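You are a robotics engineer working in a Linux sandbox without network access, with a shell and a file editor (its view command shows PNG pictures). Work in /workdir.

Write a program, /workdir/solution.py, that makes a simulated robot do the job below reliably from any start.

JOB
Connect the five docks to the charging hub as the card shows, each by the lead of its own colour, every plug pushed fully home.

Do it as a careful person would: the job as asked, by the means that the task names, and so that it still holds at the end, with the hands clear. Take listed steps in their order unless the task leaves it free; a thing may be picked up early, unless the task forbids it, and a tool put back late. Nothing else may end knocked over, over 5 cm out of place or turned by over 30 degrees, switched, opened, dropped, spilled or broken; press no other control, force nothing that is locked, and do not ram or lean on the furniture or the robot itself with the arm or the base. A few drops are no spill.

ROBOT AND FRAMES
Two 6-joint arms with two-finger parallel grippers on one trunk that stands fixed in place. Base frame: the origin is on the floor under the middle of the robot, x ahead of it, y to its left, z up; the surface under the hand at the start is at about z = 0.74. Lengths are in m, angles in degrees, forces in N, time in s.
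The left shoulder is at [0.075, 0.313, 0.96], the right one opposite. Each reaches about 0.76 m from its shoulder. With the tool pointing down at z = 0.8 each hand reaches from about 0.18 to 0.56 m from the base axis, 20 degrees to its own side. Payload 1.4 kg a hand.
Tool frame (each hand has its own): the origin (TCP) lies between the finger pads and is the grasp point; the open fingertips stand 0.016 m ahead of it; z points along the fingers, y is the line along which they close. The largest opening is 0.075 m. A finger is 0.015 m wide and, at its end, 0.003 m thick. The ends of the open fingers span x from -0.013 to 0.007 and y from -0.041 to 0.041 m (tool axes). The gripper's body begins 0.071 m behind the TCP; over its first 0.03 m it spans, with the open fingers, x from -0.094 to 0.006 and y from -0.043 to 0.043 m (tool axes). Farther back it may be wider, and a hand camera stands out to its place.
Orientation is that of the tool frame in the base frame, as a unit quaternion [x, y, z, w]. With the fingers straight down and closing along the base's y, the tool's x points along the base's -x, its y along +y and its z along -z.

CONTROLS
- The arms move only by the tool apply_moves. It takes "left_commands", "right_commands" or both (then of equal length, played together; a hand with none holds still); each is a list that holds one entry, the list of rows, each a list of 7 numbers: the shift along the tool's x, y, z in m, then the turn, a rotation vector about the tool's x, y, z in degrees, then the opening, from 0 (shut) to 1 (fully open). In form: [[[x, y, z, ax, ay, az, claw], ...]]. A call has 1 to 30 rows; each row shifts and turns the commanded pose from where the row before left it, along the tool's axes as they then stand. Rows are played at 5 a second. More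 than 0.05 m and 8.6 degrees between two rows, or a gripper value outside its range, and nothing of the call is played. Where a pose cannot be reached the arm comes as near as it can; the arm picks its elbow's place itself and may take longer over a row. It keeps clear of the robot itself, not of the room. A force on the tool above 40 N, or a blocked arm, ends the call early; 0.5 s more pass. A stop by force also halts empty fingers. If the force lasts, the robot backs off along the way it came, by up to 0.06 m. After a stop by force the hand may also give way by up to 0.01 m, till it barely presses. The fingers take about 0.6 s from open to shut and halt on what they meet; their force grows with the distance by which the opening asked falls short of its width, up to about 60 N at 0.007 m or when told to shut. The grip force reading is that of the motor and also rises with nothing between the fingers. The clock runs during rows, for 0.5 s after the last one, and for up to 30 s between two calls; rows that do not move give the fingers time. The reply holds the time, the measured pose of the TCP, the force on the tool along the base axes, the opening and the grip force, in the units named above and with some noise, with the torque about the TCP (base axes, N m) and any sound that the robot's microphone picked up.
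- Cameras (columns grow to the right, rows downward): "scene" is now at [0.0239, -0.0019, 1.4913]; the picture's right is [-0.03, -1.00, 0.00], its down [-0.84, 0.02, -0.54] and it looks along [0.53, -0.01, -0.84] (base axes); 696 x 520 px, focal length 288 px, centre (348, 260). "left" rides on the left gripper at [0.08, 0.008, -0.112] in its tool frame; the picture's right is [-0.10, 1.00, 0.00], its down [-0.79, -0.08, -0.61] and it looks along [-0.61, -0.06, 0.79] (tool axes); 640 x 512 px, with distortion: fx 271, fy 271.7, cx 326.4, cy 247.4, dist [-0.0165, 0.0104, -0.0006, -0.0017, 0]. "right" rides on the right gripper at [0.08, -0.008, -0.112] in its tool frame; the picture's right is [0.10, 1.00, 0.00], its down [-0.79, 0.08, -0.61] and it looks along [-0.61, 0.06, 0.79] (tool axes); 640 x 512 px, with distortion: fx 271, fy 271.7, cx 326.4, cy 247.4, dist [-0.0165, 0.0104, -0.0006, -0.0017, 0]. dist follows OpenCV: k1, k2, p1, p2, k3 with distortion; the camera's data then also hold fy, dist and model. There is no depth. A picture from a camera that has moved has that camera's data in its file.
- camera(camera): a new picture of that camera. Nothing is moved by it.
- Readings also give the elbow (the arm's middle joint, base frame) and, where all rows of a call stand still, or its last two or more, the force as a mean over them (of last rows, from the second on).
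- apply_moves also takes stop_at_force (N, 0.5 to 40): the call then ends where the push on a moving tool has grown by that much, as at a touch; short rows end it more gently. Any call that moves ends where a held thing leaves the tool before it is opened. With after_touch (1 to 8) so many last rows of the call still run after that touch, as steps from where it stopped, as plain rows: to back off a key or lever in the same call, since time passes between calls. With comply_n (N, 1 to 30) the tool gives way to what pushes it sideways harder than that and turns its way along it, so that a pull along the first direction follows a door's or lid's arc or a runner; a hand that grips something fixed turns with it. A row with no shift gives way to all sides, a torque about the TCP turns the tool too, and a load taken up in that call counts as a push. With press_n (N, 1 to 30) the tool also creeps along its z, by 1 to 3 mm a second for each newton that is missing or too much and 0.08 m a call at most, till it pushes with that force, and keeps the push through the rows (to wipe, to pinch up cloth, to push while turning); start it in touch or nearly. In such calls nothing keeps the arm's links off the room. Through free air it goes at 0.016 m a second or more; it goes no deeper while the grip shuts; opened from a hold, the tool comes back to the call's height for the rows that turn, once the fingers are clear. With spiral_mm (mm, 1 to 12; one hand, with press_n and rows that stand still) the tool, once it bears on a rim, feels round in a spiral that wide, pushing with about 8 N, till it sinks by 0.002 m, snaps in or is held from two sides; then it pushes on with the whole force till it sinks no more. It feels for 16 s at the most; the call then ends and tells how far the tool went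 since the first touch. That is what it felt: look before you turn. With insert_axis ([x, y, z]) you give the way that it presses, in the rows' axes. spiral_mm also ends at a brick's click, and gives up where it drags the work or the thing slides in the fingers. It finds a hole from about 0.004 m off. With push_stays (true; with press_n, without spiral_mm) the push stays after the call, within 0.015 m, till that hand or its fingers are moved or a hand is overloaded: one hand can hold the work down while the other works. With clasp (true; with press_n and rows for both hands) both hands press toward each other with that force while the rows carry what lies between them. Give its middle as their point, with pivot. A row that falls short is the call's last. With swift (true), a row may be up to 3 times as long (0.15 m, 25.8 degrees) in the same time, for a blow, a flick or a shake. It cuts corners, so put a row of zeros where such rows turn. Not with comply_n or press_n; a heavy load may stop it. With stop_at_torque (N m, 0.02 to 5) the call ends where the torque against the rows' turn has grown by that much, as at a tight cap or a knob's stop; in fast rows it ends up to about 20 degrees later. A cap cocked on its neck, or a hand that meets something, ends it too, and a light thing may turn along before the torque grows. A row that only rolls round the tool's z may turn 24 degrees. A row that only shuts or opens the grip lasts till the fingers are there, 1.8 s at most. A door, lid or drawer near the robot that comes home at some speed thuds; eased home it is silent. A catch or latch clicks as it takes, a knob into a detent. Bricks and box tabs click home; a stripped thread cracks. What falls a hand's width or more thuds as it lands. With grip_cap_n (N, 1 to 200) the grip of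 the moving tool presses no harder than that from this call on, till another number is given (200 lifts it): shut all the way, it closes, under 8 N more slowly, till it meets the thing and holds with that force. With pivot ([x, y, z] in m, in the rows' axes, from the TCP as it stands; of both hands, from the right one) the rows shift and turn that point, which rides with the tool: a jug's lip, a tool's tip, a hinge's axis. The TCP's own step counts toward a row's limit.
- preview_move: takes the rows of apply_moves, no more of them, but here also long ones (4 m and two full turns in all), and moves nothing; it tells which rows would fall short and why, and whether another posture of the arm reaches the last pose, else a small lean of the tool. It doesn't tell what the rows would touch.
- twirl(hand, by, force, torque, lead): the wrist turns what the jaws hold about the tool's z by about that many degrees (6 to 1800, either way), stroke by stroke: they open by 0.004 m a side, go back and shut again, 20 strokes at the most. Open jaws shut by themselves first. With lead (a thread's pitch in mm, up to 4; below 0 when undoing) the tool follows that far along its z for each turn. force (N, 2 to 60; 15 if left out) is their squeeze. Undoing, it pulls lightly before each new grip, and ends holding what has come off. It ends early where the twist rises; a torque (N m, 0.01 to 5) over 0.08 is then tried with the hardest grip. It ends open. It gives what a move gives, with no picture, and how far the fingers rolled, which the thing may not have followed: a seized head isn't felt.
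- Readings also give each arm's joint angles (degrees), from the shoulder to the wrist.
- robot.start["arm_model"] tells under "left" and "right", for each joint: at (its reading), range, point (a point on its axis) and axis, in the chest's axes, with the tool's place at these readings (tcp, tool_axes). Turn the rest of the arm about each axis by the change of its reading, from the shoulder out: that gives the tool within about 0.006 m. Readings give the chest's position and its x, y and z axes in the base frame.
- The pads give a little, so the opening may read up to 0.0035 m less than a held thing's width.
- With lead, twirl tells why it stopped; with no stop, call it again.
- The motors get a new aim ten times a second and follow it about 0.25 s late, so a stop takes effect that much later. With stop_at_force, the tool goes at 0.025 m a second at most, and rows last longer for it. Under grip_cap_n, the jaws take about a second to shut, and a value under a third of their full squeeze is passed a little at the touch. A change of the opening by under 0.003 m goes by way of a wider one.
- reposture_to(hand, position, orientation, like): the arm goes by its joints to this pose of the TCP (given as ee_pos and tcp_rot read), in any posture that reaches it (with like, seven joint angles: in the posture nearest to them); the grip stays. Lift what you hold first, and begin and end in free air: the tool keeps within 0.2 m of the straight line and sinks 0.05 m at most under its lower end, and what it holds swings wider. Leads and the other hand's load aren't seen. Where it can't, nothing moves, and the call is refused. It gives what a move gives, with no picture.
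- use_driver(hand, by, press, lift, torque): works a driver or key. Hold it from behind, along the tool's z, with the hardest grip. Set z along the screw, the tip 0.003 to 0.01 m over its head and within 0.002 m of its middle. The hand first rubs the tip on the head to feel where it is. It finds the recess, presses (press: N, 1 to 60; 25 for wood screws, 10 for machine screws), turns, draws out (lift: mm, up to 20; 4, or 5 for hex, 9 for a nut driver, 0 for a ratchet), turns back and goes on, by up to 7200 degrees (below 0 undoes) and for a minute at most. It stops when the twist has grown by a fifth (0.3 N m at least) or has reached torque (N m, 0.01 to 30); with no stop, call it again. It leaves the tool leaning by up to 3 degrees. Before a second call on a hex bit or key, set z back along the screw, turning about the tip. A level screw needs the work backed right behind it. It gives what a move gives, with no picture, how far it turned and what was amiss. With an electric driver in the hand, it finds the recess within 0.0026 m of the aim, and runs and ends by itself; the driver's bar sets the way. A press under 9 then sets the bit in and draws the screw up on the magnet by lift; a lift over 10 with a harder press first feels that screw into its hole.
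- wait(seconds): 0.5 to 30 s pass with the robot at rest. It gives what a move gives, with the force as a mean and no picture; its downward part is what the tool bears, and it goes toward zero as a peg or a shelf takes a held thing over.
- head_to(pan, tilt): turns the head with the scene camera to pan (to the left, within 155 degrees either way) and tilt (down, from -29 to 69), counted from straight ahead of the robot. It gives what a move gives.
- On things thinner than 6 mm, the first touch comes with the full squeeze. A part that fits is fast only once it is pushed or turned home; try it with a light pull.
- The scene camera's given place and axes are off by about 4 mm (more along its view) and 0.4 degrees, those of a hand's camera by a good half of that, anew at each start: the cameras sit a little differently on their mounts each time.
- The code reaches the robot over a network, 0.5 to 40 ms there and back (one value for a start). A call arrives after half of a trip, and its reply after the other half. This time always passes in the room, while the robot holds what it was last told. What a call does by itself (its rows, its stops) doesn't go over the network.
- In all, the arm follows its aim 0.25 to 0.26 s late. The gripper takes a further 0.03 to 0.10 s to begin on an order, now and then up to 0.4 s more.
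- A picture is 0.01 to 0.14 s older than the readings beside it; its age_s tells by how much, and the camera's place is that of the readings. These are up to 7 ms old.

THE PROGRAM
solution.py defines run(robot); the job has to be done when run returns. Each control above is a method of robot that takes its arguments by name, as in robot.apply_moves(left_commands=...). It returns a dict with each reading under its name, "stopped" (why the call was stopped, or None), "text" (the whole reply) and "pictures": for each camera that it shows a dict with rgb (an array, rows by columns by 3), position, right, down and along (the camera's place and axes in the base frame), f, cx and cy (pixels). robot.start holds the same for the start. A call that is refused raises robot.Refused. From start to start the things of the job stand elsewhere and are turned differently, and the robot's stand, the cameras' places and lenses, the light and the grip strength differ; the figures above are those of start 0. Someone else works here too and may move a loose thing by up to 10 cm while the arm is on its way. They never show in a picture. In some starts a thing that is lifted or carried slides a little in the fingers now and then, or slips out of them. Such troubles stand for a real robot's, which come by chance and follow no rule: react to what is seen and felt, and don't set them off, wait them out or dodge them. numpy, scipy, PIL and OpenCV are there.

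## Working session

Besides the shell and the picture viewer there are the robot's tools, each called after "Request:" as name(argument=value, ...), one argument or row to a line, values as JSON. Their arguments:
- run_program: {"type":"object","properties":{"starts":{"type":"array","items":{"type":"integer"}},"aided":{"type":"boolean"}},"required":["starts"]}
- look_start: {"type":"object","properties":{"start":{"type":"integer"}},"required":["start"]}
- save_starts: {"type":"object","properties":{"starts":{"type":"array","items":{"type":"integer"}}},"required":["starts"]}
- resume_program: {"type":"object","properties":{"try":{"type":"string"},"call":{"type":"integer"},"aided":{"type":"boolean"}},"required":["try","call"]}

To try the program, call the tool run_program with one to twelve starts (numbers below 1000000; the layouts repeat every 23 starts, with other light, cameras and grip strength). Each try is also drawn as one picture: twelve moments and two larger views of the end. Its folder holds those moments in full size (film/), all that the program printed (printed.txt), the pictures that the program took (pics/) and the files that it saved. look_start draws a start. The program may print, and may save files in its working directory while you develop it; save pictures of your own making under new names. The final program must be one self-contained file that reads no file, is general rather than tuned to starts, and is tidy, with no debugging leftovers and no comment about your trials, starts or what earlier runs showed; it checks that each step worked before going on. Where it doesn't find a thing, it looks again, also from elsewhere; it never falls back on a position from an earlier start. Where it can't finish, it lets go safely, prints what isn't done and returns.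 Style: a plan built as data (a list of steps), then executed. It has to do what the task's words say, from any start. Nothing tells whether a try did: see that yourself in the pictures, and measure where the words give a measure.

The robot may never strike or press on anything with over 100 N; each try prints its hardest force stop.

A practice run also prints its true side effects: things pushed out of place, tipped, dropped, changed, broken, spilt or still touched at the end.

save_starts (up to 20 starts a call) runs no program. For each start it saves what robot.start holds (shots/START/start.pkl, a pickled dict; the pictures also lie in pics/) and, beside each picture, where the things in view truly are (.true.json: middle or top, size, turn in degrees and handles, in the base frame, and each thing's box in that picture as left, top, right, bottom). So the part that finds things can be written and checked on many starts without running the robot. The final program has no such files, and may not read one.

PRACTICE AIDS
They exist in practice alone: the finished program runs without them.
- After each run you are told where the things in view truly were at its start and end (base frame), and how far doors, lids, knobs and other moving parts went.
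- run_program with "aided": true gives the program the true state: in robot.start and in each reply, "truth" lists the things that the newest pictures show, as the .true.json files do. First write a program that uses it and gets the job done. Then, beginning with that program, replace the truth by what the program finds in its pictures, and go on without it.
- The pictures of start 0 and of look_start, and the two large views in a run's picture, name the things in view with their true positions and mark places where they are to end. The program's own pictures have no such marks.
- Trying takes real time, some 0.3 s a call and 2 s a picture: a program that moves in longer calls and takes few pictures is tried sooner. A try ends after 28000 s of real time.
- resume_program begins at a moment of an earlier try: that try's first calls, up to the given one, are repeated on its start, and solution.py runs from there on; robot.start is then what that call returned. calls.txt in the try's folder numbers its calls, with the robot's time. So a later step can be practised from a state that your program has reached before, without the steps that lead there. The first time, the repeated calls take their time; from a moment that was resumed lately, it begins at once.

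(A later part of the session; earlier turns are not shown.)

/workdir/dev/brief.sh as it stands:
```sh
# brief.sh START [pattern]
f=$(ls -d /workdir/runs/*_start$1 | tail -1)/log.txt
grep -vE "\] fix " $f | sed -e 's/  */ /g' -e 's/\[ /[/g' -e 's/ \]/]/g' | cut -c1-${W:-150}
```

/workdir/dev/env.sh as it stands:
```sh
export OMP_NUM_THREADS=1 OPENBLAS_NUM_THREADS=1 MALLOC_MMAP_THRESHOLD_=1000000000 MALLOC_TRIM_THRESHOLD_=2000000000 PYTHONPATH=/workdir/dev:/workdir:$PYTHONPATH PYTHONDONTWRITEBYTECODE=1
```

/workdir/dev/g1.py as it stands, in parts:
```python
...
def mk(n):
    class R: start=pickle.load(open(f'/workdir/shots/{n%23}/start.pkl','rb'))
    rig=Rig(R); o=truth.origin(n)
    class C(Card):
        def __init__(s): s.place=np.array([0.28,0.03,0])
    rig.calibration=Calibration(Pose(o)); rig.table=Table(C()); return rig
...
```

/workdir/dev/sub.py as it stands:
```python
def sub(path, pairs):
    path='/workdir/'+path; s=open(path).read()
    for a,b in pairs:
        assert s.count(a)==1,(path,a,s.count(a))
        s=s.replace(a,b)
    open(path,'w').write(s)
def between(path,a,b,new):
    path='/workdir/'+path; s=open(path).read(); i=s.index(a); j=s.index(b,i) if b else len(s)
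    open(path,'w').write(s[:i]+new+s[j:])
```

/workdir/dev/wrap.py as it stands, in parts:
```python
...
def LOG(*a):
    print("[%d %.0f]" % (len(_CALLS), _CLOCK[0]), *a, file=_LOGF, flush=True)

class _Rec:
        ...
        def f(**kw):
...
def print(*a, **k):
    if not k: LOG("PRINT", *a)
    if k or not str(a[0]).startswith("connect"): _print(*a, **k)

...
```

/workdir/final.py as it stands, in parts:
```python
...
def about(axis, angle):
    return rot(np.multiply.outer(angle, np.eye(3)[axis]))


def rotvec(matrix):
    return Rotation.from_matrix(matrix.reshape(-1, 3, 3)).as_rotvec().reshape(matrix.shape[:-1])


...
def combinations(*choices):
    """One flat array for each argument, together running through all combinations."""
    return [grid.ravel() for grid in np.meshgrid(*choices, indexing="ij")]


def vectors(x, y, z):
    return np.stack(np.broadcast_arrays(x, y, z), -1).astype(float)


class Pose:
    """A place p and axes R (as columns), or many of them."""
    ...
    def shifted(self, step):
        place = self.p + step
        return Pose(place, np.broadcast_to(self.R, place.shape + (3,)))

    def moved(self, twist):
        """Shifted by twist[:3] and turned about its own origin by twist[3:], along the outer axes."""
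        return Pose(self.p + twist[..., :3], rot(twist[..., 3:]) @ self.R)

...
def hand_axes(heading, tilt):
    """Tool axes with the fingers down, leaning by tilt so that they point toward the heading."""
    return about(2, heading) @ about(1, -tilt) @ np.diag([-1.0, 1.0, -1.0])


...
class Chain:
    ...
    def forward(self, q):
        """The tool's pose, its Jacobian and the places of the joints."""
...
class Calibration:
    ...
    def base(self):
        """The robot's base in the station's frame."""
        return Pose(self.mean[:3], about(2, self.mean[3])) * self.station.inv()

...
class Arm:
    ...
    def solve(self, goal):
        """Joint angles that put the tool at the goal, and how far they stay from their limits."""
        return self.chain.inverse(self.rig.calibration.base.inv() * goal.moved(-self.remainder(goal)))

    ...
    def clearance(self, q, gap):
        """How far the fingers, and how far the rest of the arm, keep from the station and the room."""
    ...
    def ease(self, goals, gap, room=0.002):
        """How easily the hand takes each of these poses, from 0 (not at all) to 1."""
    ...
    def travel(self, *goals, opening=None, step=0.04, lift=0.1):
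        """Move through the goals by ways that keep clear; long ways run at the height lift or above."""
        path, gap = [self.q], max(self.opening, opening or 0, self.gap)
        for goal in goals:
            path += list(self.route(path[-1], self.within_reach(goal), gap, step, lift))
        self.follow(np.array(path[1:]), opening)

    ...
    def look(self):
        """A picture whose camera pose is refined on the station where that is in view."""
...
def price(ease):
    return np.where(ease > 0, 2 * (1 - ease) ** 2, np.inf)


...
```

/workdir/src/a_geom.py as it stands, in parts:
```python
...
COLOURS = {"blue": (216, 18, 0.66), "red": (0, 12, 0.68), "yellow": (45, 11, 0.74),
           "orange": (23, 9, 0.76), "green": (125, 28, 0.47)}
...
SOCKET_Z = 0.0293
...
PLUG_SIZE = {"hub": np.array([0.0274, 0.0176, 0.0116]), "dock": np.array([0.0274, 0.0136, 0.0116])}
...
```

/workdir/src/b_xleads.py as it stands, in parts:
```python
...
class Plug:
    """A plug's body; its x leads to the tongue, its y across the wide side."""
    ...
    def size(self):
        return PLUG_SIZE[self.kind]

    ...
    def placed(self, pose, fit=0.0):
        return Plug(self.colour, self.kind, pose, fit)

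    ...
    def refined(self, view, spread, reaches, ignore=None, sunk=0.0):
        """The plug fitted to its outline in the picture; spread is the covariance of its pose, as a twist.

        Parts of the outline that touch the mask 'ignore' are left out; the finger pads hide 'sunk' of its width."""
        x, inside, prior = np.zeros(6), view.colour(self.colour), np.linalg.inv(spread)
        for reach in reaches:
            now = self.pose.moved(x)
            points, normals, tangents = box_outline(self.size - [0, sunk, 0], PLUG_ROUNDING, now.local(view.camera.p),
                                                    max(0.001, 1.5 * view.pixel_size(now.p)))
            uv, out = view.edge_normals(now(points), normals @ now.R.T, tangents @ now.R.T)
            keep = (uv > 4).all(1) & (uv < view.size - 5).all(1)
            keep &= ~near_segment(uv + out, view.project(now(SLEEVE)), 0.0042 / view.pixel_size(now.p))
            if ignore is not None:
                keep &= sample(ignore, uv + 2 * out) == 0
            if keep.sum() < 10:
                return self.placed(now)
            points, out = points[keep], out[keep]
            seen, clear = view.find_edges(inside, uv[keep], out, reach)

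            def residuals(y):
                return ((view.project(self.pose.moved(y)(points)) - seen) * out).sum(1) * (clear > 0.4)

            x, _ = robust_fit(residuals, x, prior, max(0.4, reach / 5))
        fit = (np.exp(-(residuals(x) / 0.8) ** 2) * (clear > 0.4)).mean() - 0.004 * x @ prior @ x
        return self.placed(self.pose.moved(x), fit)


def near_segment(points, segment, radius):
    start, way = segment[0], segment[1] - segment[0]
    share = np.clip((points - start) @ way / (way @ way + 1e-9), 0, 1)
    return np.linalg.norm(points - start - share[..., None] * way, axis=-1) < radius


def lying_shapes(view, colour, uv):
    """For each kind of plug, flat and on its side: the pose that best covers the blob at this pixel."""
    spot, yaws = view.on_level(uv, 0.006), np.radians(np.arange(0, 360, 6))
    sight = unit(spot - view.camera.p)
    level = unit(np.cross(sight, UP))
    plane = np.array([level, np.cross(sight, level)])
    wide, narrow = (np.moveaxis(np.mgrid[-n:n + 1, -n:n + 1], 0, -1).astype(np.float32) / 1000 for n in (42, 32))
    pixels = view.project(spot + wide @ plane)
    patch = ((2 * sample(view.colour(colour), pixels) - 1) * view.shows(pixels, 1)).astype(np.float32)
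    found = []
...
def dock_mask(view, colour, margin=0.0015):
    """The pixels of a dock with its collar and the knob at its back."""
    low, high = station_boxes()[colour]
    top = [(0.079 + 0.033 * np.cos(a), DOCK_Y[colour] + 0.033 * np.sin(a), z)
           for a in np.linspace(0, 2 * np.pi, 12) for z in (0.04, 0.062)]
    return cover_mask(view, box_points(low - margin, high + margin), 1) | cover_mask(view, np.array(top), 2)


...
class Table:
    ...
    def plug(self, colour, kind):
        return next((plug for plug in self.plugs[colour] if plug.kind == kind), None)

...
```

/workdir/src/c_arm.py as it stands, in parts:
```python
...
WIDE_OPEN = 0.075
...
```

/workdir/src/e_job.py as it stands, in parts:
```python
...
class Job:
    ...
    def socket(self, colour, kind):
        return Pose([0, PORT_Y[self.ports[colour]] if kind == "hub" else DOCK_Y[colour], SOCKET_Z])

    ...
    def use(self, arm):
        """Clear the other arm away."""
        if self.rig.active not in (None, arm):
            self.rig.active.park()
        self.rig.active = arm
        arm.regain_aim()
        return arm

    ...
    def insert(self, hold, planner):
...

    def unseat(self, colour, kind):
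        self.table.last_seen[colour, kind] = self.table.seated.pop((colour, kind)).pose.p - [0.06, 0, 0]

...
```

```bash
cd /workdir && . dev/env.sh && cat dev/story.py | head -30; for s in 243 245; do echo == $s; W=130 sh dev/brief.sh $s | grep -E "HOLD|heard|push|home|SEATED|PRINT|shed|trusted|EMPTY|PRESS|!!|vias" | sed -e 's/ cost / c/' -e 's/tongue/t/' | cut -c1-110; done
```

```text
# story.py START... : compact story of a run
import sys,glob,re
for s in sys.argv[1:]:
    f=sorted(glob.glob(f'/workdir/runs/*_start{s}'))[-1]+'/log.txt'; out=[]
    for l in open(f):
        m=re.match(r'\[(\d+) (\d+)\]\s+(.*)',l)
        if not m: continue
        c,t,x=m.groups(); w=x.split()
        if w[0]=='HOLD': out.append(f'\n {c}@{t} {w[1][0]}{w[2][0]} {w[3]} {w[4][0].upper()} c{w[6]}')
        elif w[0]=='push': out.append('p'+w[1])
        elif w[0]=='SEATED': out.append('OK')
        elif w[0]=='PRINT': out.append('<'+x[6:].split(': ',1)[-1][:60]+'>')
        elif w[0]=='!!': out.append(f'!!{c}'+x[2:60].replace('apply_moves',''))
        elif w[0]=='heard:' and 'snap' not in x: out.append(f'[{c} '+x[7:40]+']')
        elif w[0] in('raked','aside'): out.append(w[0])
        elif w[0]=='seen': out.append('s'+w[1])
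        elif w[0] in('EMPTY','PRESS'): out.append(x[:30])
    txt=' '.join(out)
    txt=re.sub(r'\n \d+@\d+ (\w\w) insert (\w) c[\d.]+ p15 OK',r' \1+',txt)
    print('==',s,txt)
== 243
[23 54] HOLD blue hub insert left c0.0 [-0.1154 0.2825 0.0185] tilt 25 heading -79 None
[28 62] vias True 2
[41 83] heard: snap
[41 83] push 15 [8.1 0.1 -0.4] [1.2 1.2] t 9.5
[42 86] home [1.3 -0.4 0.1] [-5.4, 2.8, 0.9]
[42 86] SEATED blue hub
[48 99] HOLD blue dock insert left c0.3 [-0.0388 0.1816 0.0184] tilt 30 heading -55 None
[54 107] vias False 0
[60 118] heard: snap
[60 118] push 15 [6.1 0.4 -1.9] [0.2 1.2] t 6.5
[61 121] home [0.9 -0.7 0.7] [-4.7, 0.8, 3.3]
[61 121] SEATED blue dock
[65 128] HOLD yellow hub insert left c2.3 [-0.1492 0.42 0.0184] tilt 30 heading -78 None
[70 137] vias False 1
[78 153] heard: snap
[78 153] push 15 [6.5 -0.3 -0.6] [1.6 1.2] t 9.5
[79 156] home [1.4 0.2 0.3] [-4.8, 1.8, 1.6]
[79 156] SEATED yellow hub
[85 166] HOLD yellow dock insert left c0.4 [-0.0706 0.3567 0.0184] tilt 30 heading 26 None
[90 173] vias False 1
[99 191] heard: snap
[99 191] push 15 [9.7 -1.2 -1.9] [1. 1.2] t 10.5
[100 194] home [1. -0.4 0.4] [-4.5, 0.9, 0.7]
[100 194] SEATED yellow dock
[104 203] HOLD red hub rake left c3.7 [0.156 0.3863 0.0173] tilt 32 heading -33 [-0.0181 0.4492 0.0173]
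[114 224] HOLD red hub shift left c3.2 [-0.0553 0.4316 0.0184] tilt 20 heading 21 [-0.1 0.3133 0.0194]
[127 251] HOLD red hub insert left c1.4 [-0.0964 0.3374 0.0185] tilt 25 heading -101 None
[132 257] vias False 1
[133 263] heard: pop
[144 276] heard: snap
[144 276] push 15 [8.5 -0.8 -0.8] [1. 1.2] t 9.5
[145 279] home [1.1 -0.2 0.7] [-4.1, 1.6, 1.1]
[145 279] SEATED red hub
[149 284] EMPTY ('blue', 'dock')
[159 307] HOLD red dock insert left c3.5 [0.1727 0.3453 0.0178] tilt 40 heading -40 None
[165 316] vias False 0
[172 332] heard: snap
[172 332] push 15 [7.6 -1.2 -2.2] [0.7 1.2] t 6.5
[173 335] home [0.8 0.1 0.3] [-7.2, 0.5, 5.6]
[173 335] SEATED red dock
[178 348] HOLD green hub insert right c0.0 [-0.1403 -0.2736 0.0185] tilt 25 heading 80 None
[183 356] vias False 1
[189 368] heard: snap
[189 368] push 15 [7.5 -0.5 -0.6] [0.3 1.2] t 9.5
[190 371] home [0.8 -0.3 0.4] [-4.1, -0.4, 1.6]
[190 371] SEATED green hub
[196 380] HOLD green dock insert right c0.3 [-0.0646 -0.2722 0.0184] tilt 30 heading 17 None
[201 388] vias False 0
[209 400] heard: snap
[209 400] push 15 [9.2 -0. -1.5] [0. 1.2] t 10.5
[210 403] home [0.5 -0.9 0.3] [-3.3, 0.0, 1.9]
[210 403] SEATED green dock
[214 411] HOLD orange hub insert right c0.3 [0.0269 -0.32 0.0185] tilt 25 heading 85 None
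[219 418] vias False 1
[226 434] heard: snap
[226 434] push 15 [7.9 -1.3 -0.9] [0.5 1.2] t 9.5
[227 437] home [0.7 -0.3 0.4] [-3.5, -0.6, 0.9]
[227 437] SEATED orange hub
[233 448] HOLD orange dock insert right c2.3 [0.09 -0.3038 0.0184] tilt 30 heading -8 None
[239 456] vias False 1
[245 470] heard: snap
[245 470] push 15 [4.9 0.5 -1.2] [0.2 1.2] t 6.5
[246 473] home [0.7 -0.9 0.4] [-4.5, 0.2, 3.3]
[246 473] SEATED orange dock
[270 518] HOLD blue dock rake right c6.1 [-0.0598 0.1423 0.0173] tilt 32 heading 81 [-0.0837 0.0094 0.0173]
[278 542] HOLD blue dock rake right c8.0 [-0.1318 0.0563 0.0173] tilt 32 heading 80 [-0.1434 -0.0077 0.0173]
[287 565] HOLD blue dock insert left c0.9 [-0.0621 0.0898 0.0184] tilt 30 heading 22 None
[292 573] vias False 1
[300 587] heard: snap
[300 587] push 15 [5.9 0.1 -1.5] [0.2 1.2] t 6.5
[301 590] home [0.6 0.7 0.6] [-5.6, 0.9, 2.4]
[301 590] SEATED blue dock
[312 610] PRINT Not connected: nothing
== 245
[23 58] HOLD yellow hub insert left c0.4 [-0.1628 0.3172 0.0184] tilt 20 heading -101 None
[28 66] vias False 1
[40 86] heard: snap
[40 86] push 15 [9.6 -1.6 -0.1] [1.2 1.2] t 9.5
[41 89] home [1.5 1.1 0.] [-4.8, 0.9, 3.2]
[41 89] SEATED yellow hub
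[47 102] HOLD yellow dock insert left c0.3 [-0.08 0.2628 0.0184] tilt 30 heading 23 None
[52 109] vias False 0
[58 120] heard: snap
[58 120] push 15 [10.3 -1.4 -0.6] [0.8 1.2] t 10.5
[59 123] home [0.4 1.1 -0.1] [-4.3, 0.2, 0.8]
[59 123] SEATED yellow dock
[63 132] HOLD blue hub insert left c0.9 [-0.0413 0.426 0.0185] tilt 25 heading -84 None
[68 140] vias False 1
[80 160] heard: snap
[80 160] push 15 [9.7 -1.9 -0.3] [1. 1.2] t 9.5
[81 162] home [0.8 1.3 -0.1] [-3.8, 1.8, 0.9]
[81 162] SEATED blue hub
[87 176] HOLD blue dock insert left c0.7 [0.0248 0.3848 0.0181] tilt 35 heading 27 None
[92 183] vias False 0
[98 195] heard: snap
[98 195] push 15 [6.5 -0.3 -1.3] [0.1 1.2] t 6.5
[99 198] home [0.5 0.1 0.2] [-5.6, 0.4, 1.3]
[99 198] SEATED blue dock
[103 207] HOLD red hub rake left c3.7 [0.1778 0.41 0.0173] tilt 32 heading -27 [0.0038 0.4728 0.0173]
[116 232] HOLD red hub shift left c3.2 [-0.034 0.4431 0.018] tilt 10 heading 27 [-0.07 0.2404 0.019]
[127 256] HOLD red hub insert left c0.1 [-0.0784 0.2683 0.0185] tilt 25 heading -92 None
[132 263] vias False 1
[144 282] push 15 [5.7 -0.3 1.2] [0.8 1.2] t 9.5
[145 286] push 19 [6.6 -0.2 1.] [0.8 1.2] t 9.5
[146 288] shed [1. 1. 1.]
[152 300] push 15 [5.5 -0.1 1.] [0.5 1.7] t 9.5
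[153 304] push 19 [6.1 -0. 0.9] [0.5 1.7] t 9.5
[154 308] push 22 [6.9 -0.1 0.9] [0.5 1.7] t 9.5
[155 310] shed [1. 1. 1.]
[161 322] push 15 [1.3 1.3 -4.8] [0.4 -0.4] t 9.5
[162 326] push 19 [1.4 1.2 -3.9] [0.4 -0.4] t 9.5
[163 330] push 22 [1.2 1.6 -3.] [0.4 -0.4] t 9.5
[171 342] push 15 [-3.6 0.4 -4.7] [1. 1.7] t 9.5
[172 344] shed [1. 1. 1.]
[180 357] push 15 [-4. 1. -4.8] [-1.4 2.5] t 9.5
[181 358] PRINT connect red hub: it did not go into its socket
[187 367] HOLD red hub insert left c0.1 [-0.0806 -0.0631 0.0185] tilt 25 heading -49 None
[192 375] vias True 1
[202 392] heard: snap
[202 392] push 15 [9.4 -0.6 -0.7] [0.8 1.2] t 9.5
[203 394] home [0.9 1.2 -0.2] [-5.9, 2.1, 1.4]
[203 394] SEATED red hub
[211 417] HOLD red dock rake left c7.6 [-0.0508 0.1873 0.0173] tilt 32 heading -56 [-0.0944 0.4272 0.0173]
[214 428] heard: pop
[217 432] EMPTY ('red', 'hub')
[229 456] HOLD red dock insert left c1.0 [0.1458 0.3673 0.0181] tilt 35 heading -33 None
[235 463] vias True 1
[248 488] push 15 [0.9 0.8 -4.] [0.4 1.2] t 6.5
[249 492] push 19 [0.8 1.4 -2.4] [0.4 1.2] t 6.5
[250 495] shed [1. 0.2045 0.2046]
[258 508] push 15 [1.4 1.1 -1.6] [-0.1 2.6] t 6.5
[259 513] push 19 [1.5 1. -2.6] [-0.1 2.6] t 6.5
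[260 517] push 22 [1.6 1.6 -2.6] [-0.1 2.6] t 6.5
[261 520] shed [1. 0.1714 0.1717]
[267 532] heard: snap
[267 532] push 15 [8.3 -0.4 -1.6] [-0.5 1.] t 6.5
[268 535] home [0.8 0.6 -0.] [-5.9, 0.7, 2.7]
[268 535] SEATED red dock
[273 546] HOLD green hub insert right c0.0 [-0.1289 -0.2337 0.0185] tilt 25 heading 56 None
[278 553] vias False 1
[284 565] heard: snap
[284 565] push 15 [9. 0.7 -0.3] [0.6 1.2] t 9.5
[285 568] home [0.8 -1.1 0.3] [-4.5, -0.5, 1.4]
[285 568] SEATED green hub
[291 578] HOLD green dock insert right c0.3 [-0.064 -0.2738 0.0184] tilt 30 heading 29 None
[296 585] vias False 0
[304 598] heard: snap
[304 598] push 15 [10.3 -0.4 -1.4] [0.1 1.2] t 10.5
[305 600] home [0.3 0.3 -0.2] [-3.9, -1.2, 0.1]
[305 600] SEATED green dock
[311 616] HOLD orange hub insert right c3.3 [0.1248 -0.3474 0.0184] tilt 30 heading 74 None
[316 625] vias False 1
[327 646] push 15 [-0.3 0.6 -1.8] [1. 1.2] t 9.5
[333 655] push 15 [-0.1 0.8 -2.6] [0.5 2.5] t 9.5
[334 657] shed [1. 1. 1.]
[340 668] heard: snap
[340 668] push 15 [8.1 -0.3 -0.3] [0.1 0.9] t 9.5
[341 671] home [1. -1.2 -0.1] [-3.9, -2.1, 1.5]
[341 671] SEATED orange hub
[347 682] HOLD orange dock insert right c0.6 [0.1677 -0.3146 0.0184] tilt 30 heading 4 None
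[355 693] vias False 1
[364 711] heard: snap
[364 711] push 15 [6.1 -0. -1.2] [0.5 1.2] t 6.5
[365 714] home [0.7 -0.6 -0.4] [-3.8, -0.1, 2.0]
[365 714] SEATED orange dock
[378 734] HOLD red hub insert left c1.2 [-0.0768 0.1255 0.0185] tilt 25 heading 10 None
[383 742] vias False 0
[395 757] push 15 [-0.6 9.5 -5.9] [0.8 1.2] t 9.5
[407 773] push 15 [-2.9 8.9 -4.7] [-0.5 3.] t 9.5
[408 775] shed [1. 1. 1.]
[420 792] push 15 [1. 4.6 -3.3] [-1.3 1.6] t 9.5
[432 808] push 15 [1.9 5.5 -2.5] [-0.6 3.] t 9.5
[433 810] shed [1. 1. 1.]
[445 828] push 15 [2.1 4.7 -2.8] [-3.3 2.9] t 9.5
[446 830] shed [1. 1. 1.]
[447 834] PRINT connect red hub: it did not go into its socket
[453 841] HOLD red hub insert left c0.4 [-0.0803 0.0948 0.0185] tilt 25 heading 7 None
[460 850] vias False 0
[472 866] push 15 [1.8 4.1 -3.7] [0.8 1.2] t 9.5
[484 881] push 15 [0.5 3.7 -2.3] [-0.5 2.9] t 9.5
[485 883] shed [1. 0.9988 0.9991]
[497 901] push 15 [1.9 4.2 -1.9] [-1.2 1.1] t 9.5
[498 905] push 19 [1.8 4. -1.7] [-1.2 1.1] t 9.5
[499 909] push 22 [1.7 3.2 -2.3] [-1.2 1.1] t 9.5
[511 925] push 15 [1.2 2.9 -3.2] [-0.4 2.5] t 9.5
[512 929] push 19 [1.9 2. -2.9] [-0.4 2.5] t 9.5
[513 934] push 22 [1.9 2.2 -2.2] [-0.4 2.5] t 9.5
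[514 936] shed [1. 1. 1.]
[522 949] push 15 [6.4 1.3 -2.4] [-2.7 2.5] t 9.5
[523 953] heard: snap
[523 953] push 19 [9.8 1.2 -2.6] [-2.7 2.5] t 9.5
[524 956] home [1.1 1.6 -0.5] [-5.2, 2.2, 2.6]
[524 956] SEATED red hub
[535 977] PRINT Not connected: nothing
```

```bash
cd /workdir && . dev/env.sh && cd dev && python show.py 0.68 3 - 243:114 127 132 135 149 157 270 278 287
```

```text
(no output)
```

View /workdir/dev/v.png

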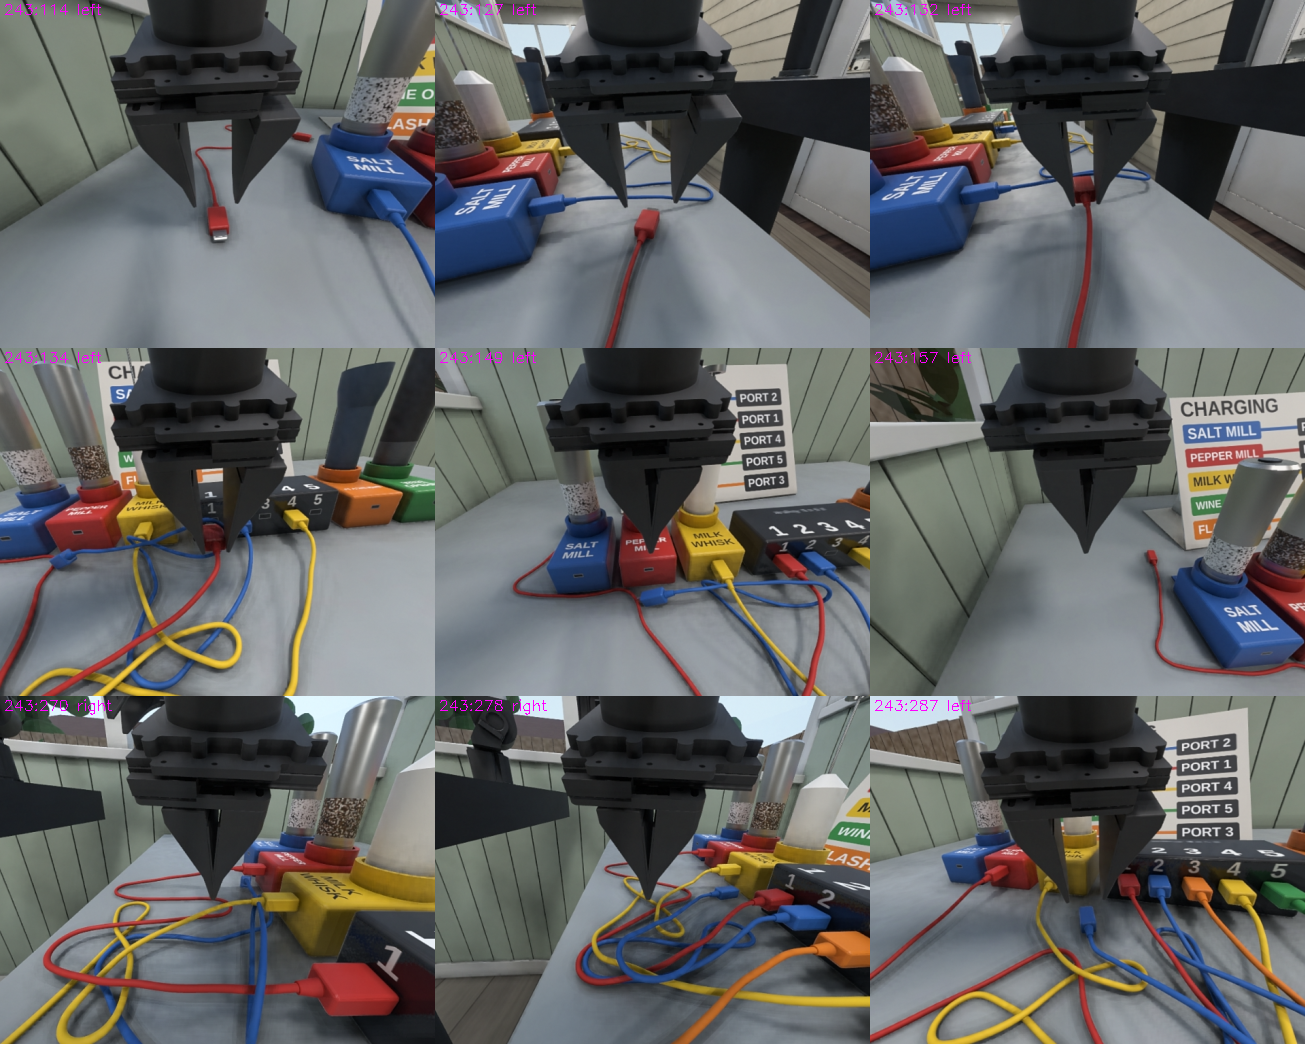

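```bash
cd /workdir && . dev/env.sh && cd dev && python show.py 0.68 3 - 245:127 132 134 148 187 211 217 229 237 378 385 515
```

```text
(no output)
```

View /workdir/dev/v.png

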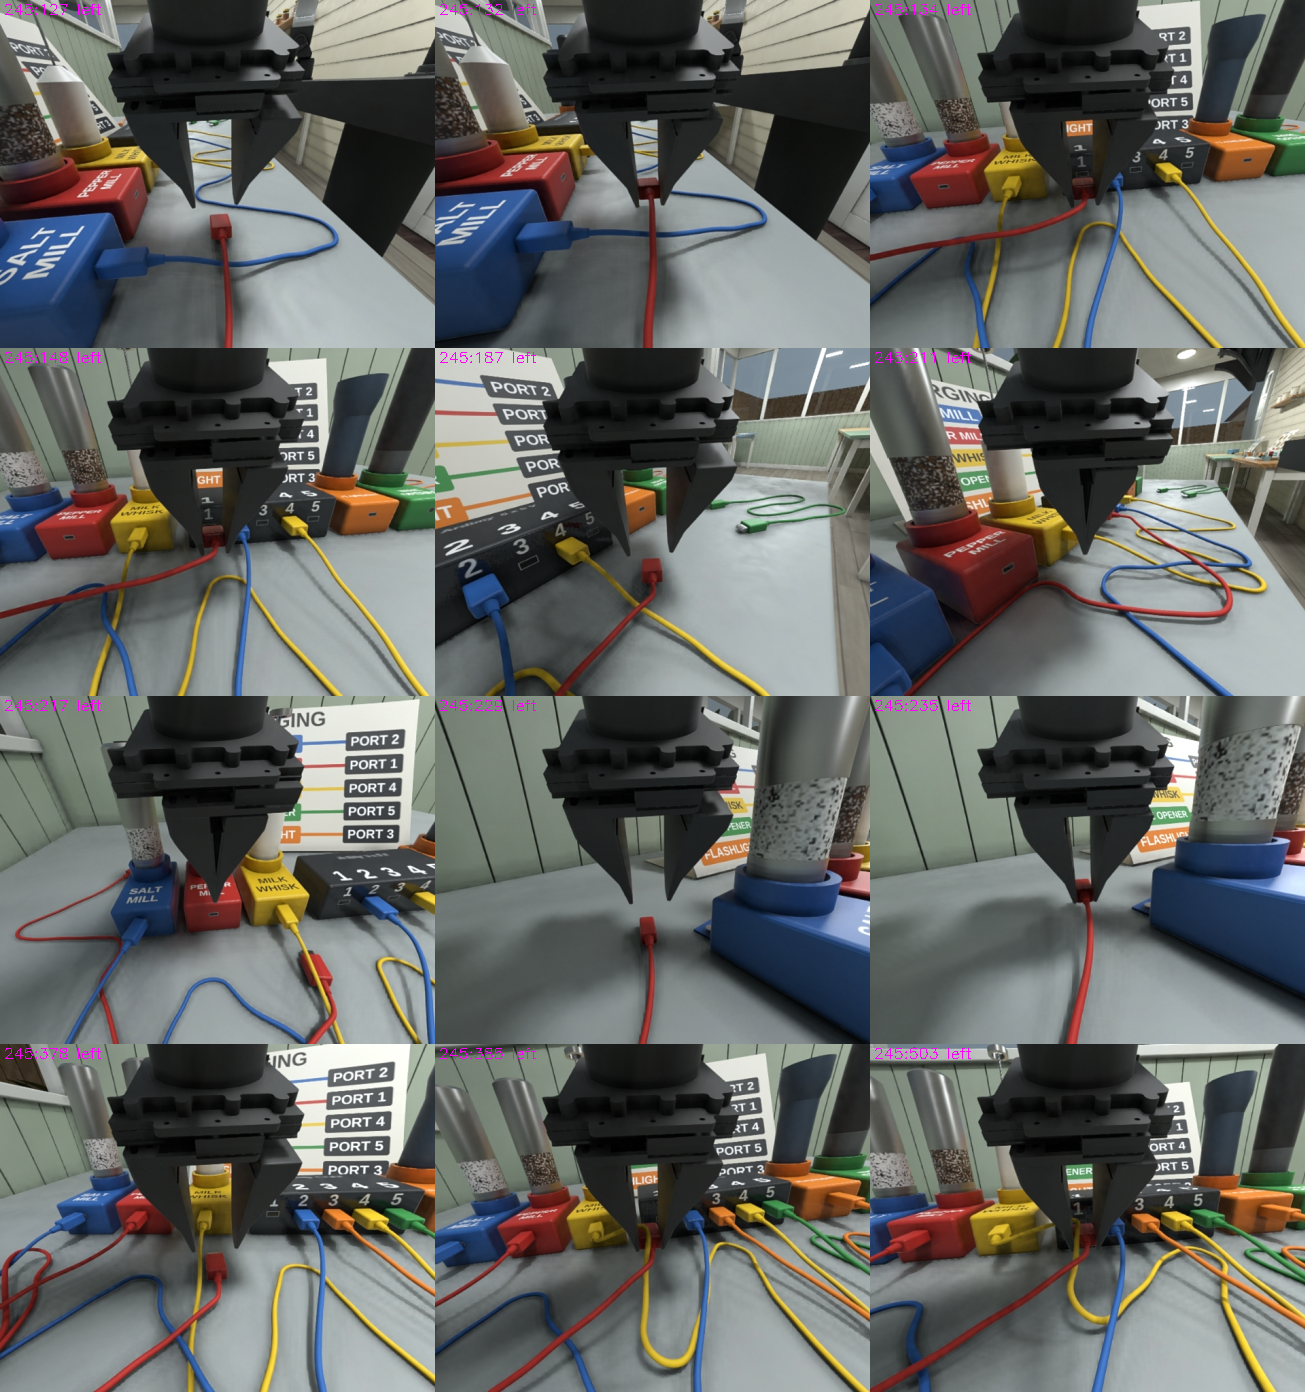

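```bash
cd /workdir && . dev/env.sh && mkdir -p old/v20 && cp src/*.py old/v20/ && grep -n "def \|^class " src/b_view.py && sed -n '/def find_edges/,/^def /p' src/b_view.py | head -40 && sed -n '/^def fit_station/,/^def /p' src/b_view.py && cat dev/vw.py && sed -n 1,30p dev/tb.py
```

```text
4:def sample(image, uv):
12:def disc(radius):
16:def draw_strokes(strokes, width, half, pitch):
28:def best_match(patch, template):
38:class View:
41:    def __init__(self, picture):
61:    def colour(self, name):
71:    def project(self, points, camera=None):
82:    def rays(self, uv, camera=None):
87:    def on_level(self, uv, z):
91:    def shows(self, uv, margin=5):
94:    def pixel_size(self, point):
97:    def edge_normals(self, points, normals, tangents, camera=None):
104:    def find_edges(self, inside, uv, normals, reach):
127:def gripper_parts(gap):
136:def gripper_mask(view, mount, gap, margin):
145:def station_boxes():
160:def station_edges(view, camera, reach):
180:def station_marks(view, camera, reach):
199:def fit_station(view, camera_of, x, prior, reaches):
210:        def residuals(y):
218:def dock_overlap(view, cameras, shifts):
233:def find_station(view):
251:    def placed(x):
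259:def fit_fingertips(view, mount):
281:        def residuals(y):
    def find_edges(self, inside, uv, normals, reach):
        """Where, within reach along the normals, the map 'inside' ends, and how clearly."""
        t = np.arange(-reach - 4, reach + 4.01, 0.5)
        across = np.array([-1, 0, 1])[:, None] * (normals[:, ::-1] * [1, -1])[:, None, None]
        spots = uv[:, None, None] + t[:, None, None] * normals[:, None, None] + across
        member, colour = sample(inside, spots).mean(2), sample(self.image, spots).mean(2)
        k = np.arange(8, len(t) - 8)
        inner, outer = k[:, None] - np.arange(2, 7), k[:, None] + np.arange(2, 7)
        step = member[:, inner].mean(2) - member[:, outer].mean(2) + 0.25 * (member[:, k - 1] - member[:, k + 1])
        best = np.argmax(step - 0.25 * (t[k] / reach) ** 2, 1)
        row = np.arange(len(uv))
        col = row[:, None]
        contrast = colour[col, inner[best]].mean(1) - colour[col, outer[best]].mean(1)
        profile = np.einsum("nmc,nc->nm", colour, contrast)
        slope = np.zeros_like(profile)
        slope[:, 1:-1] = profile[:, :-2] - profile[:, 2:]
        window = k[best][:, None] + np.arange(-3, 4)
        peak = window[row, np.argmax(slope[col, window], 1)]
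        weight = np.maximum(slope[col, peak[:, None] + np.arange(-2, 3)] - 0.4 * slope[row, peak][:, None], 0)
        offset = t[peak] + 0.5 * (weight @ np.arange(-2, 3)) / (weight.sum(1) + 1e-9)
        return uv + offset[:, None] * normals, step[row, best]


def gripper_parts(gap):
def fit_station(view, camera_of, x, prior, reaches):
    """Refine x so that camera_of(x), the camera in the station's frame, explains the picture.

    Returns x, what the picture tells of it, and the number of features that agree."""
    info, agree = np.zeros((len(x), len(x))), 0
    for reach in reaches:
        camera = camera_of(x)
        found = np.vstack([station_edges(view, camera, reach), station_marks(view, camera, reach)])
        if len(found) < 12:
            return x, 0 * info, 0

        def residuals(y):
            return ((view.project(found[:, :3], camera_of(y)) - found[:, 3:5]) * found[:, 5:]).sum(1)

        x, info = robust_fit(residuals, x, prior, max(0.4, reach / 5))
        agree = int((np.abs(residuals(x)) < 0.8).sum())
    return x, info, agree


def dock_overlap(view, cameras, shifts):
# helpers: a recorded hand view with its refined camera
from g1 import *
def views(run):
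    f=open(run+'/views.pkl','rb'); D=[]
    while True:
        try: D.append(pickle.load(f))
        except EOFError: break
    return D
_C={}
def rundir(s): return sorted(glob.glob('/workdir/runs/*_start%s'%s))[-1]
def raw(run,call):
    if run not in _C:
        calls=load_calls(run)[1]; P=[f for n,f in sorted((int(os.path.basename(f).split('_')[0]),f) for f in glob.glob(run+'/pics/*.png')) if n]
        idx=[i+1 for i,c in enumerate(calls) if c[2].get('pictures')]; _C[run]=(calls,dict(zip(idx,P)))
    calls,files=_C[run]; pic=dict(next(iter(calls[call-1][2]['pictures'].values()))); pic['rgb']=cv2.imread(files[call])[...,::-1].copy(); return pic
def view_of(run,d):
    v=View(raw(run,d['call'])); v.camera=Pose(*d['camera']); v.tool=Pose(*d['tool']); v.blocked=gripper_mask(v,Pose(*d['mount']),d['gap'],4); return v
def view(s,call):
    run=rundir(s); return view_of(run,[d for d in views(run) if d['call']<=call][-1])
# tb.py START:call ... : table state at a choice, with old (grey) and new (magenta) holds
from r1 import *
import zlib
def state(s,call):
    f=open(sorted(glob.glob('/workdir/runs/*_start%s'%s))[-1]+'/tables.pkl','rb'); D=[]
    while True:
        try: D.append(pickle.load(f))
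        except EOFError: break
    d=[d for d in D if d['call']<=call][-1]; rig=mk(s); t=rig.table
    rig.calibration.station=Pose(*d['station']); rig.calibration.mean=d['mean']; t.card.place=d['card']
    t.cables={k:np.frombuffer(zlib.decompress(v),np.uint8).reshape(t.cells.shape[:2]).astype(np.float32)/255 for k,v in d['cables'].items()}
    for c,kind,p,R in d['plugs']: t.plugs[c].append(Plug(c,kind,Pose(p,R)))
    for c,kind,p,R in d['seated']: t.seated[c,kind]=Plug(c,kind,Pose(p,R))
    return d,rig,Planner(rig,d['colour'],d['kind'],Pose(d['socket']))
if __name__=='__main__':
  ims=[]
  for a in sys.argv[1:]:
    if ':' in a: s,a=a.split(':')
    d,rig,pl=state(int(s),int(a)); t0=time.time(); h=pl.choose(0); t1=time.time()-t0
    ti=lambda P:'t%.0f h%.0f'%(np.degrees(np.arccos(-P.R[2,2])),np.degrees(np.arctan2(-P.R[0,1],P.R[1,1])))
    title='%s:%d %s%s was %s %.1f | %s %.1f '%(s,d['call'],d['colour'][0],d['kind'][0],d['purpose'],d['cost'],h.purpose,h.cost)+(ti(h.pose) if h.purpose else '')+(' > '+ti(h.end) if h.end else '')+' %.1fs'%t1
    im=draw(rig.table,h,title); px=lambda p:tuple(int(v) for v in np.array(im.shape[1::-1])-1-rig.table.cell(np.array(p)))
    if d['end']: cv2.arrowedLine(im,px(d['pose'][0]),px(d['end'][0]),(120,120,120),1,tipLength=0.1)
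    ims.append(im)
  while len(ims)%3 and len(ims)>3: ims.append(0*ims[0])
  cv2.imwrite('/workdir/dev/v.png',np.vstack([np.hstack(ims[i:i+3]) for i in range(0,len(ims),3)]))
```

```bash
cd /workdir && . dev/env.sh && cat > /tmp/e.py <<'E'
import sys; sys.path.insert(0,'/workdir/dev')
from sub import *
sub('src/b_xleads.py',[
("""        return self.placed(self.pose.moved(x), fit)


def near_segment""","""        return self.placed(self.pose.moved(x), fit)

    @property
    def front(self):
        return self.pose([self.size[0] / 2, 0, 0])

    def as_seated(self, view):
        \"\"\"The plug as the picture shows it in its socket, where it may stand out or lean.\"\"\"
        modes, half = np.diag([0.002, 0.0005, 0.0005, 0.03, 0.04, 0.08]), self.size[0] / 2
        modes[4, 2], modes[5, 1] = half * modes[4, 4], -half * modes[5, 5]
        guesses = [Pose(self.front - [out, 0, 0], about(2, yaw)) * Pose([-half, 0, 0])
                   for out in (0, 0.004) for yaw in (0, -0.17, 0.17)]
        fits = [self.placed(guess).refined(view, modes.T @ modes, (4, 2, 2), dock_mask(view, self.colour))
                for guess in guesses]
        return max(fits, key=lambda fitted: fitted.fit)


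def near_segment"""),
])
sub('src/e_job.py',[
("""    def unseat(self, colour, kind):""","""    def viewpoint(self, plug):
        \"\"\"The arm and the pose for looking down on a seated plug, along the row and between the open fingers.\"\"\"
        heading, tilt = combinations(np.radians([-90, 90]), np.radians([0, 10, 20, 30, 40]))
        poses = Pose(plug.pose.p + vectors(-0.008, 0.02 * np.sin(heading), 0.06 + 0.03 * tilt), hand_axes(heading, tilt))
        arms = list(self.rig.arms.values())
        costs = np.array([price(arm.ease(poses, WIDE_OPEN)) + 2 * tilt + 0.5 * (arm is not self.rig.active) for arm in arms])
        number, best = np.unravel_index(costs.argmin(), costs.shape)
        LOG("viewpoint", arms[number].side, np.degrees([heading[best], tilt[best]]), "%.1f" % costs.min())
        return arms[number], poses[best]

    def measure_seat(self, plug):
        arm, pose = self.viewpoint(plug)
        self.use(arm).travel(pose, opening=WIDE_OPEN, lift=0.085)
        view = arm.look()
        seen = plug.as_seated(view)
        LOG("SEAT", plug.colour, plug.kind, view.fixed, "fit %.2f" % seen.fit, ((seen.front - plug.front) * 1000).round(1), np.degrees(rotvec(seen.pose.R)).round(1))
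        return seen

    def unseat(self, colour, kind):"""),
])
E
python /tmp/e.py; sed -n '/^def mk/,/^def /p' dev/r1.py | head -20; cat > dev/vp.py <<'E'
from r1 import *
import r1
for s in (250,248,209,246):
    rig=mk(s); job=Job.__new__(Job); job.rig=rig; job.table=rig.table; job.ports={'blue':2,'red':1,'yellow':4,'green':5,'orange':3}
    for c in COLOURS:
        for k in PLUG_SIZE: job.table.seated[c,k]=Plug(c,k,job.socket(c,k).shifted([-0.0137,0,0]))
    out=[]
    for p in sorted(job.table.seated.values(),key=lambda p:-p.pose.p[1]):
        arm,pose=job.viewpoint(p); rig.active=arm
        out.append('%s h%.0f t%.0f e%.1f'%(arm.side[0],np.degrees(np.arctan2(-pose.R[0,1],pose.R[1,1])),np.degrees(np.arccos(-pose.R[2,2])),arm.ease(pose[None],0.075)[0]))
    print(s,' | '.join(out))
E
cd dev; head -12 g1.py; python vp.py
```

```text
from lib import *
import truth
G={}; exec(''.join(open(f).read() for f in sorted(glob.glob('/workdir/src/*.py'))),G); G['LOG']=lambda *a:None; globals().update({k:v for k,v in G.items() if not k.startswith('__')})
def mk(n):
    class R: start=pickle.load(open(f'/workdir/shots/{n%23}/start.pkl','rb'))
    rig=Rig(R); o=truth.origin(n)
    class C(Card):
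        def __init__(s): s.place=np.array([0.28,0.03,0])
    rig.calibration=Calibration(Pose(o)); rig.table=Table(C()); return rig
def best(rig,p,yaw,skews,leans,aheads,tilts=(0,15,30,42)):
    arm=rig.arms['left' if p[1]>0 else 'right']
    sk,fl,le,ah,ti=combinations(np.radians(skews),(0,np.pi),np.radians(leans),aheads,np.radians(tilts))
250 l h90 t0 e0.9 | l h-90 t0 e0.0 | l h-90 t0 e1.0 | l h-90 t0 e1.0 | l h-90 t0 e1.0 | l h-90 t10 e1.0 | l h-90 t10 e0.6 | l h-90 t20 e0.8 | r h90 t0 e1.0 | r h-90 t0 e0.4
248 l h90 t0 e0.2 | r h90 t20 e0.4 | r h90 t20 e0.2 | r h-90 t0 e0.5 | r h-90 t0 e0.8 | r h-90 t0 e1.0 | r h90 t0 e1.0 | r h90 t0 e1.0 | r h90 t0 e0.7 | r h-90 t0 e1.0
209 l h90 t0 e0.3 | l h-90 t40 e0.2 | l h-90 t40 e0.3 | r h90 t20 e0.7 | r h-90 t0 e0.5 | r h-90 t0 e0.8 | r h90 t0 e1.0 | r h90 t0 e1.0 | r h90 t0 e0.9 | r h-90 t0 e0.9
246 l h90 t0 e0.5 | l h-90 t0 e0.0 | l h-90 t0 e1.0 | l h-90 t10 e0.7 | l h-90 t20 e1.0 | r h90 t10 e1.0 | r h90 t0 e1.0 | r h90 t0 e1.0 | r h90 t0 e1.0 | r h-90 t0 e0.7
```

```bash
cd /workdir/dev && . ./env.sh && cat > vp2.py <<'E'
from r1 import *
for s,y in ((246,0.302),(246,0.222),(209,0.222),(248,0.222)):
    rig=mk(s); arm=rig.arms['left']
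    for h,t,z,dx in [(-90,0,0.06,0),(-90,10,0.065,0),(-90,20,0.07,0),(-90,0,0.06,-0.012),(-90,0,0.09,0),(-100,0,0.06,0)]:
        pose=Pose([-0.0217+dx,y-0.02,SOCKET_Z+z],hand_axes(np.radians(h),np.radians(t)))
        q,m=arm.solve(pose[None]); f,b=arm.clearance(q,0.075); j=rig.calibration.base(arm.chain.forward(q[0])[2])
        print(s,y,h,t,z,dx,'margin %.2f f %.3f b %.3f'%(m[0],f[0],b[0]),np.degrees(q[0]).round(0),j[3].round(3),j[4].round(3))
E
python vp2.py
```

```text
246 0.302 -90 0 0.06 0 margin 0.59 f 0.011 b -0.007 [ 18.  39.  87.  54.  90. -72.] [-0.022  0.238  0.33 ] [0.016 0.226 0.256]
246 0.302 -90 10 0.065 0 margin 0.63 f 0.011 b 0.005 [ 14.  36.  90.  52.  80. -75.] [-0.025  0.268  0.34 ] [0.016 0.258 0.267]
246 0.302 -90 20 0.07 0 margin 0.66 f 0.012 b -0.001 [ 10.  34.  92.  50.  70. -79.] [-0.026  0.298  0.345] [0.017 0.29  0.273]
246 0.302 -90 0 0.06 -0.012 margin 0.62 f 0.023 b 0.005 [ 19.  37.  91.  52.  90. -71.] [-0.034  0.238  0.33 ] [0.004 0.225 0.256]
246 0.302 -90 0 0.09 0 margin 0.49 f 0.011 b 0.006 [ 18.  37.  84.  60.  90. -72.] [-0.022  0.238  0.36 ] [0.016 0.226 0.286]
246 0.302 -100 0 0.06 0 margin 0.61 f 0.018 b 0.001 [ 19.  37.  90.  53.  90. -81.] [-0.029  0.239  0.33 ] [0.008 0.226 0.256]
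246 0.222 -90 0 0.06 0 margin 0.50 f 0.011 b -0.004 [ 28.  46.  75.  59.  90. -62.] [-0.022  0.158  0.33 ] [0.013 0.139 0.256]
246 0.222 -90 10 0.065 0 margin 0.60 f 0.011 b 0.005 [ 25.  41.  81.  54.  81. -65.] [-0.027  0.19   0.34 ] [0.014 0.171 0.269]
246 0.222 -90 20 0.07 0 margin 0.68 f 0.012 b 0.004 [ 21.  37.  86.  49.  71. -68.] [-0.031  0.221  0.344] [0.015 0.204 0.276]
246 0.222 -90 0 0.06 -0.012 margin 0.53 f 0.023 b 0.008 [ 29.  44.  79.  57.  90. -61.] [-0.034  0.158  0.33 ] [0.001 0.139 0.256]
246 0.222 -90 0 0.09 0 margin 0.40 f 0.011 b 0.008 [ 28.  44.  71.  65.  90. -62.] [-0.022  0.158  0.36 ] [0.013 0.139 0.286]
246 0.222 -100 0 0.06 0 margin 0.52 f 0.018 b 0.003 [ 28.  44.  78.  58.  90. -72.] [-0.029  0.159  0.33 ] [0.005 0.14  0.256]
209 0.222 -90 0 0.06 0 margin 0.14 f 0.011 b -0.004 [ 30.  70.  30.  80.  90. -60.] [-0.022  0.158  0.33 ] [0.012 0.138 0.256]
209 0.222 -90 10 0.065 0 margin 0.35 f 0.011 b 0.005 [ 27.  59.  48.  68.  81. -62.] [-0.027  0.19   0.339] [0.013 0.169 0.269]
209 0.222 -90 20 0.07 0 margin 0.49 f 0.012 b 0.005 [ 24.  53.  59.  60.  72. -64.] [-0.032  0.222  0.344] [0.014 0.201 0.277]
209 0.222 -90 0 0.06 -0.012 margin 0.23 f 0.023 b 0.008 [ 31.  64.  42.  75.  90. -59.] [-0.034  0.158  0.33 ] [0.    0.138 0.256]
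209 0.222 -90 0 0.09 0 margin -0.11 f 0.014 b -0.004 [ 30.  74.  20.  88.  90. -60.] [-0.018  0.156  0.332] [0.013 0.138 0.257]
209 0.222 -100 0 0.06 0 margin 0.21 f 0.018 b 0.004 [ 31.  65.  39.  76.  90. -69.] [-0.029  0.159  0.33 ] [0.005 0.139 0.256]
248 0.222 -90 0 0.06 0 margin 0.26 f 0.011 b -0.000 [ 38.  62.  44.  73.  90. -52.] [-0.022  0.158  0.33 ] [0.009 0.134 0.256]
248 0.222 -90 10 0.065 0 margin 0.46 f 0.011 b 0.006 [ 35.  53.  59.  62.  82. -54.] [-0.028  0.192  0.339] [0.01  0.165 0.27 ]
248 0.222 -90 20 0.07 0 margin 0.63 f 0.012 b 0.010 [ 32.  47.  70.  52.  73. -56.] [-0.034  0.225  0.343] [0.011 0.197 0.278]
248 0.222 -90 0 0.06 -0.012 margin 0.31 f 0.023 b 0.012 [ 39.  59.  51.  70.  90. -51.] [-0.034  0.158  0.33 ] [-0.003  0.133  0.256]
248 0.222 -90 0 0.09 0 margin 0.13 f 0.011 b 0.012 [ 38.  63.  37.  80.  90. -52.] [-0.022  0.158  0.36 ] [0.009 0.134 0.286]
248 0.222 -100 0 0.06 0 margin 0.30 f 0.018 b 0.007 [ 39.  60.  49.  71.  90. -61.] [-0.029  0.159  0.33 ] [0.002 0.134 0.256]
```

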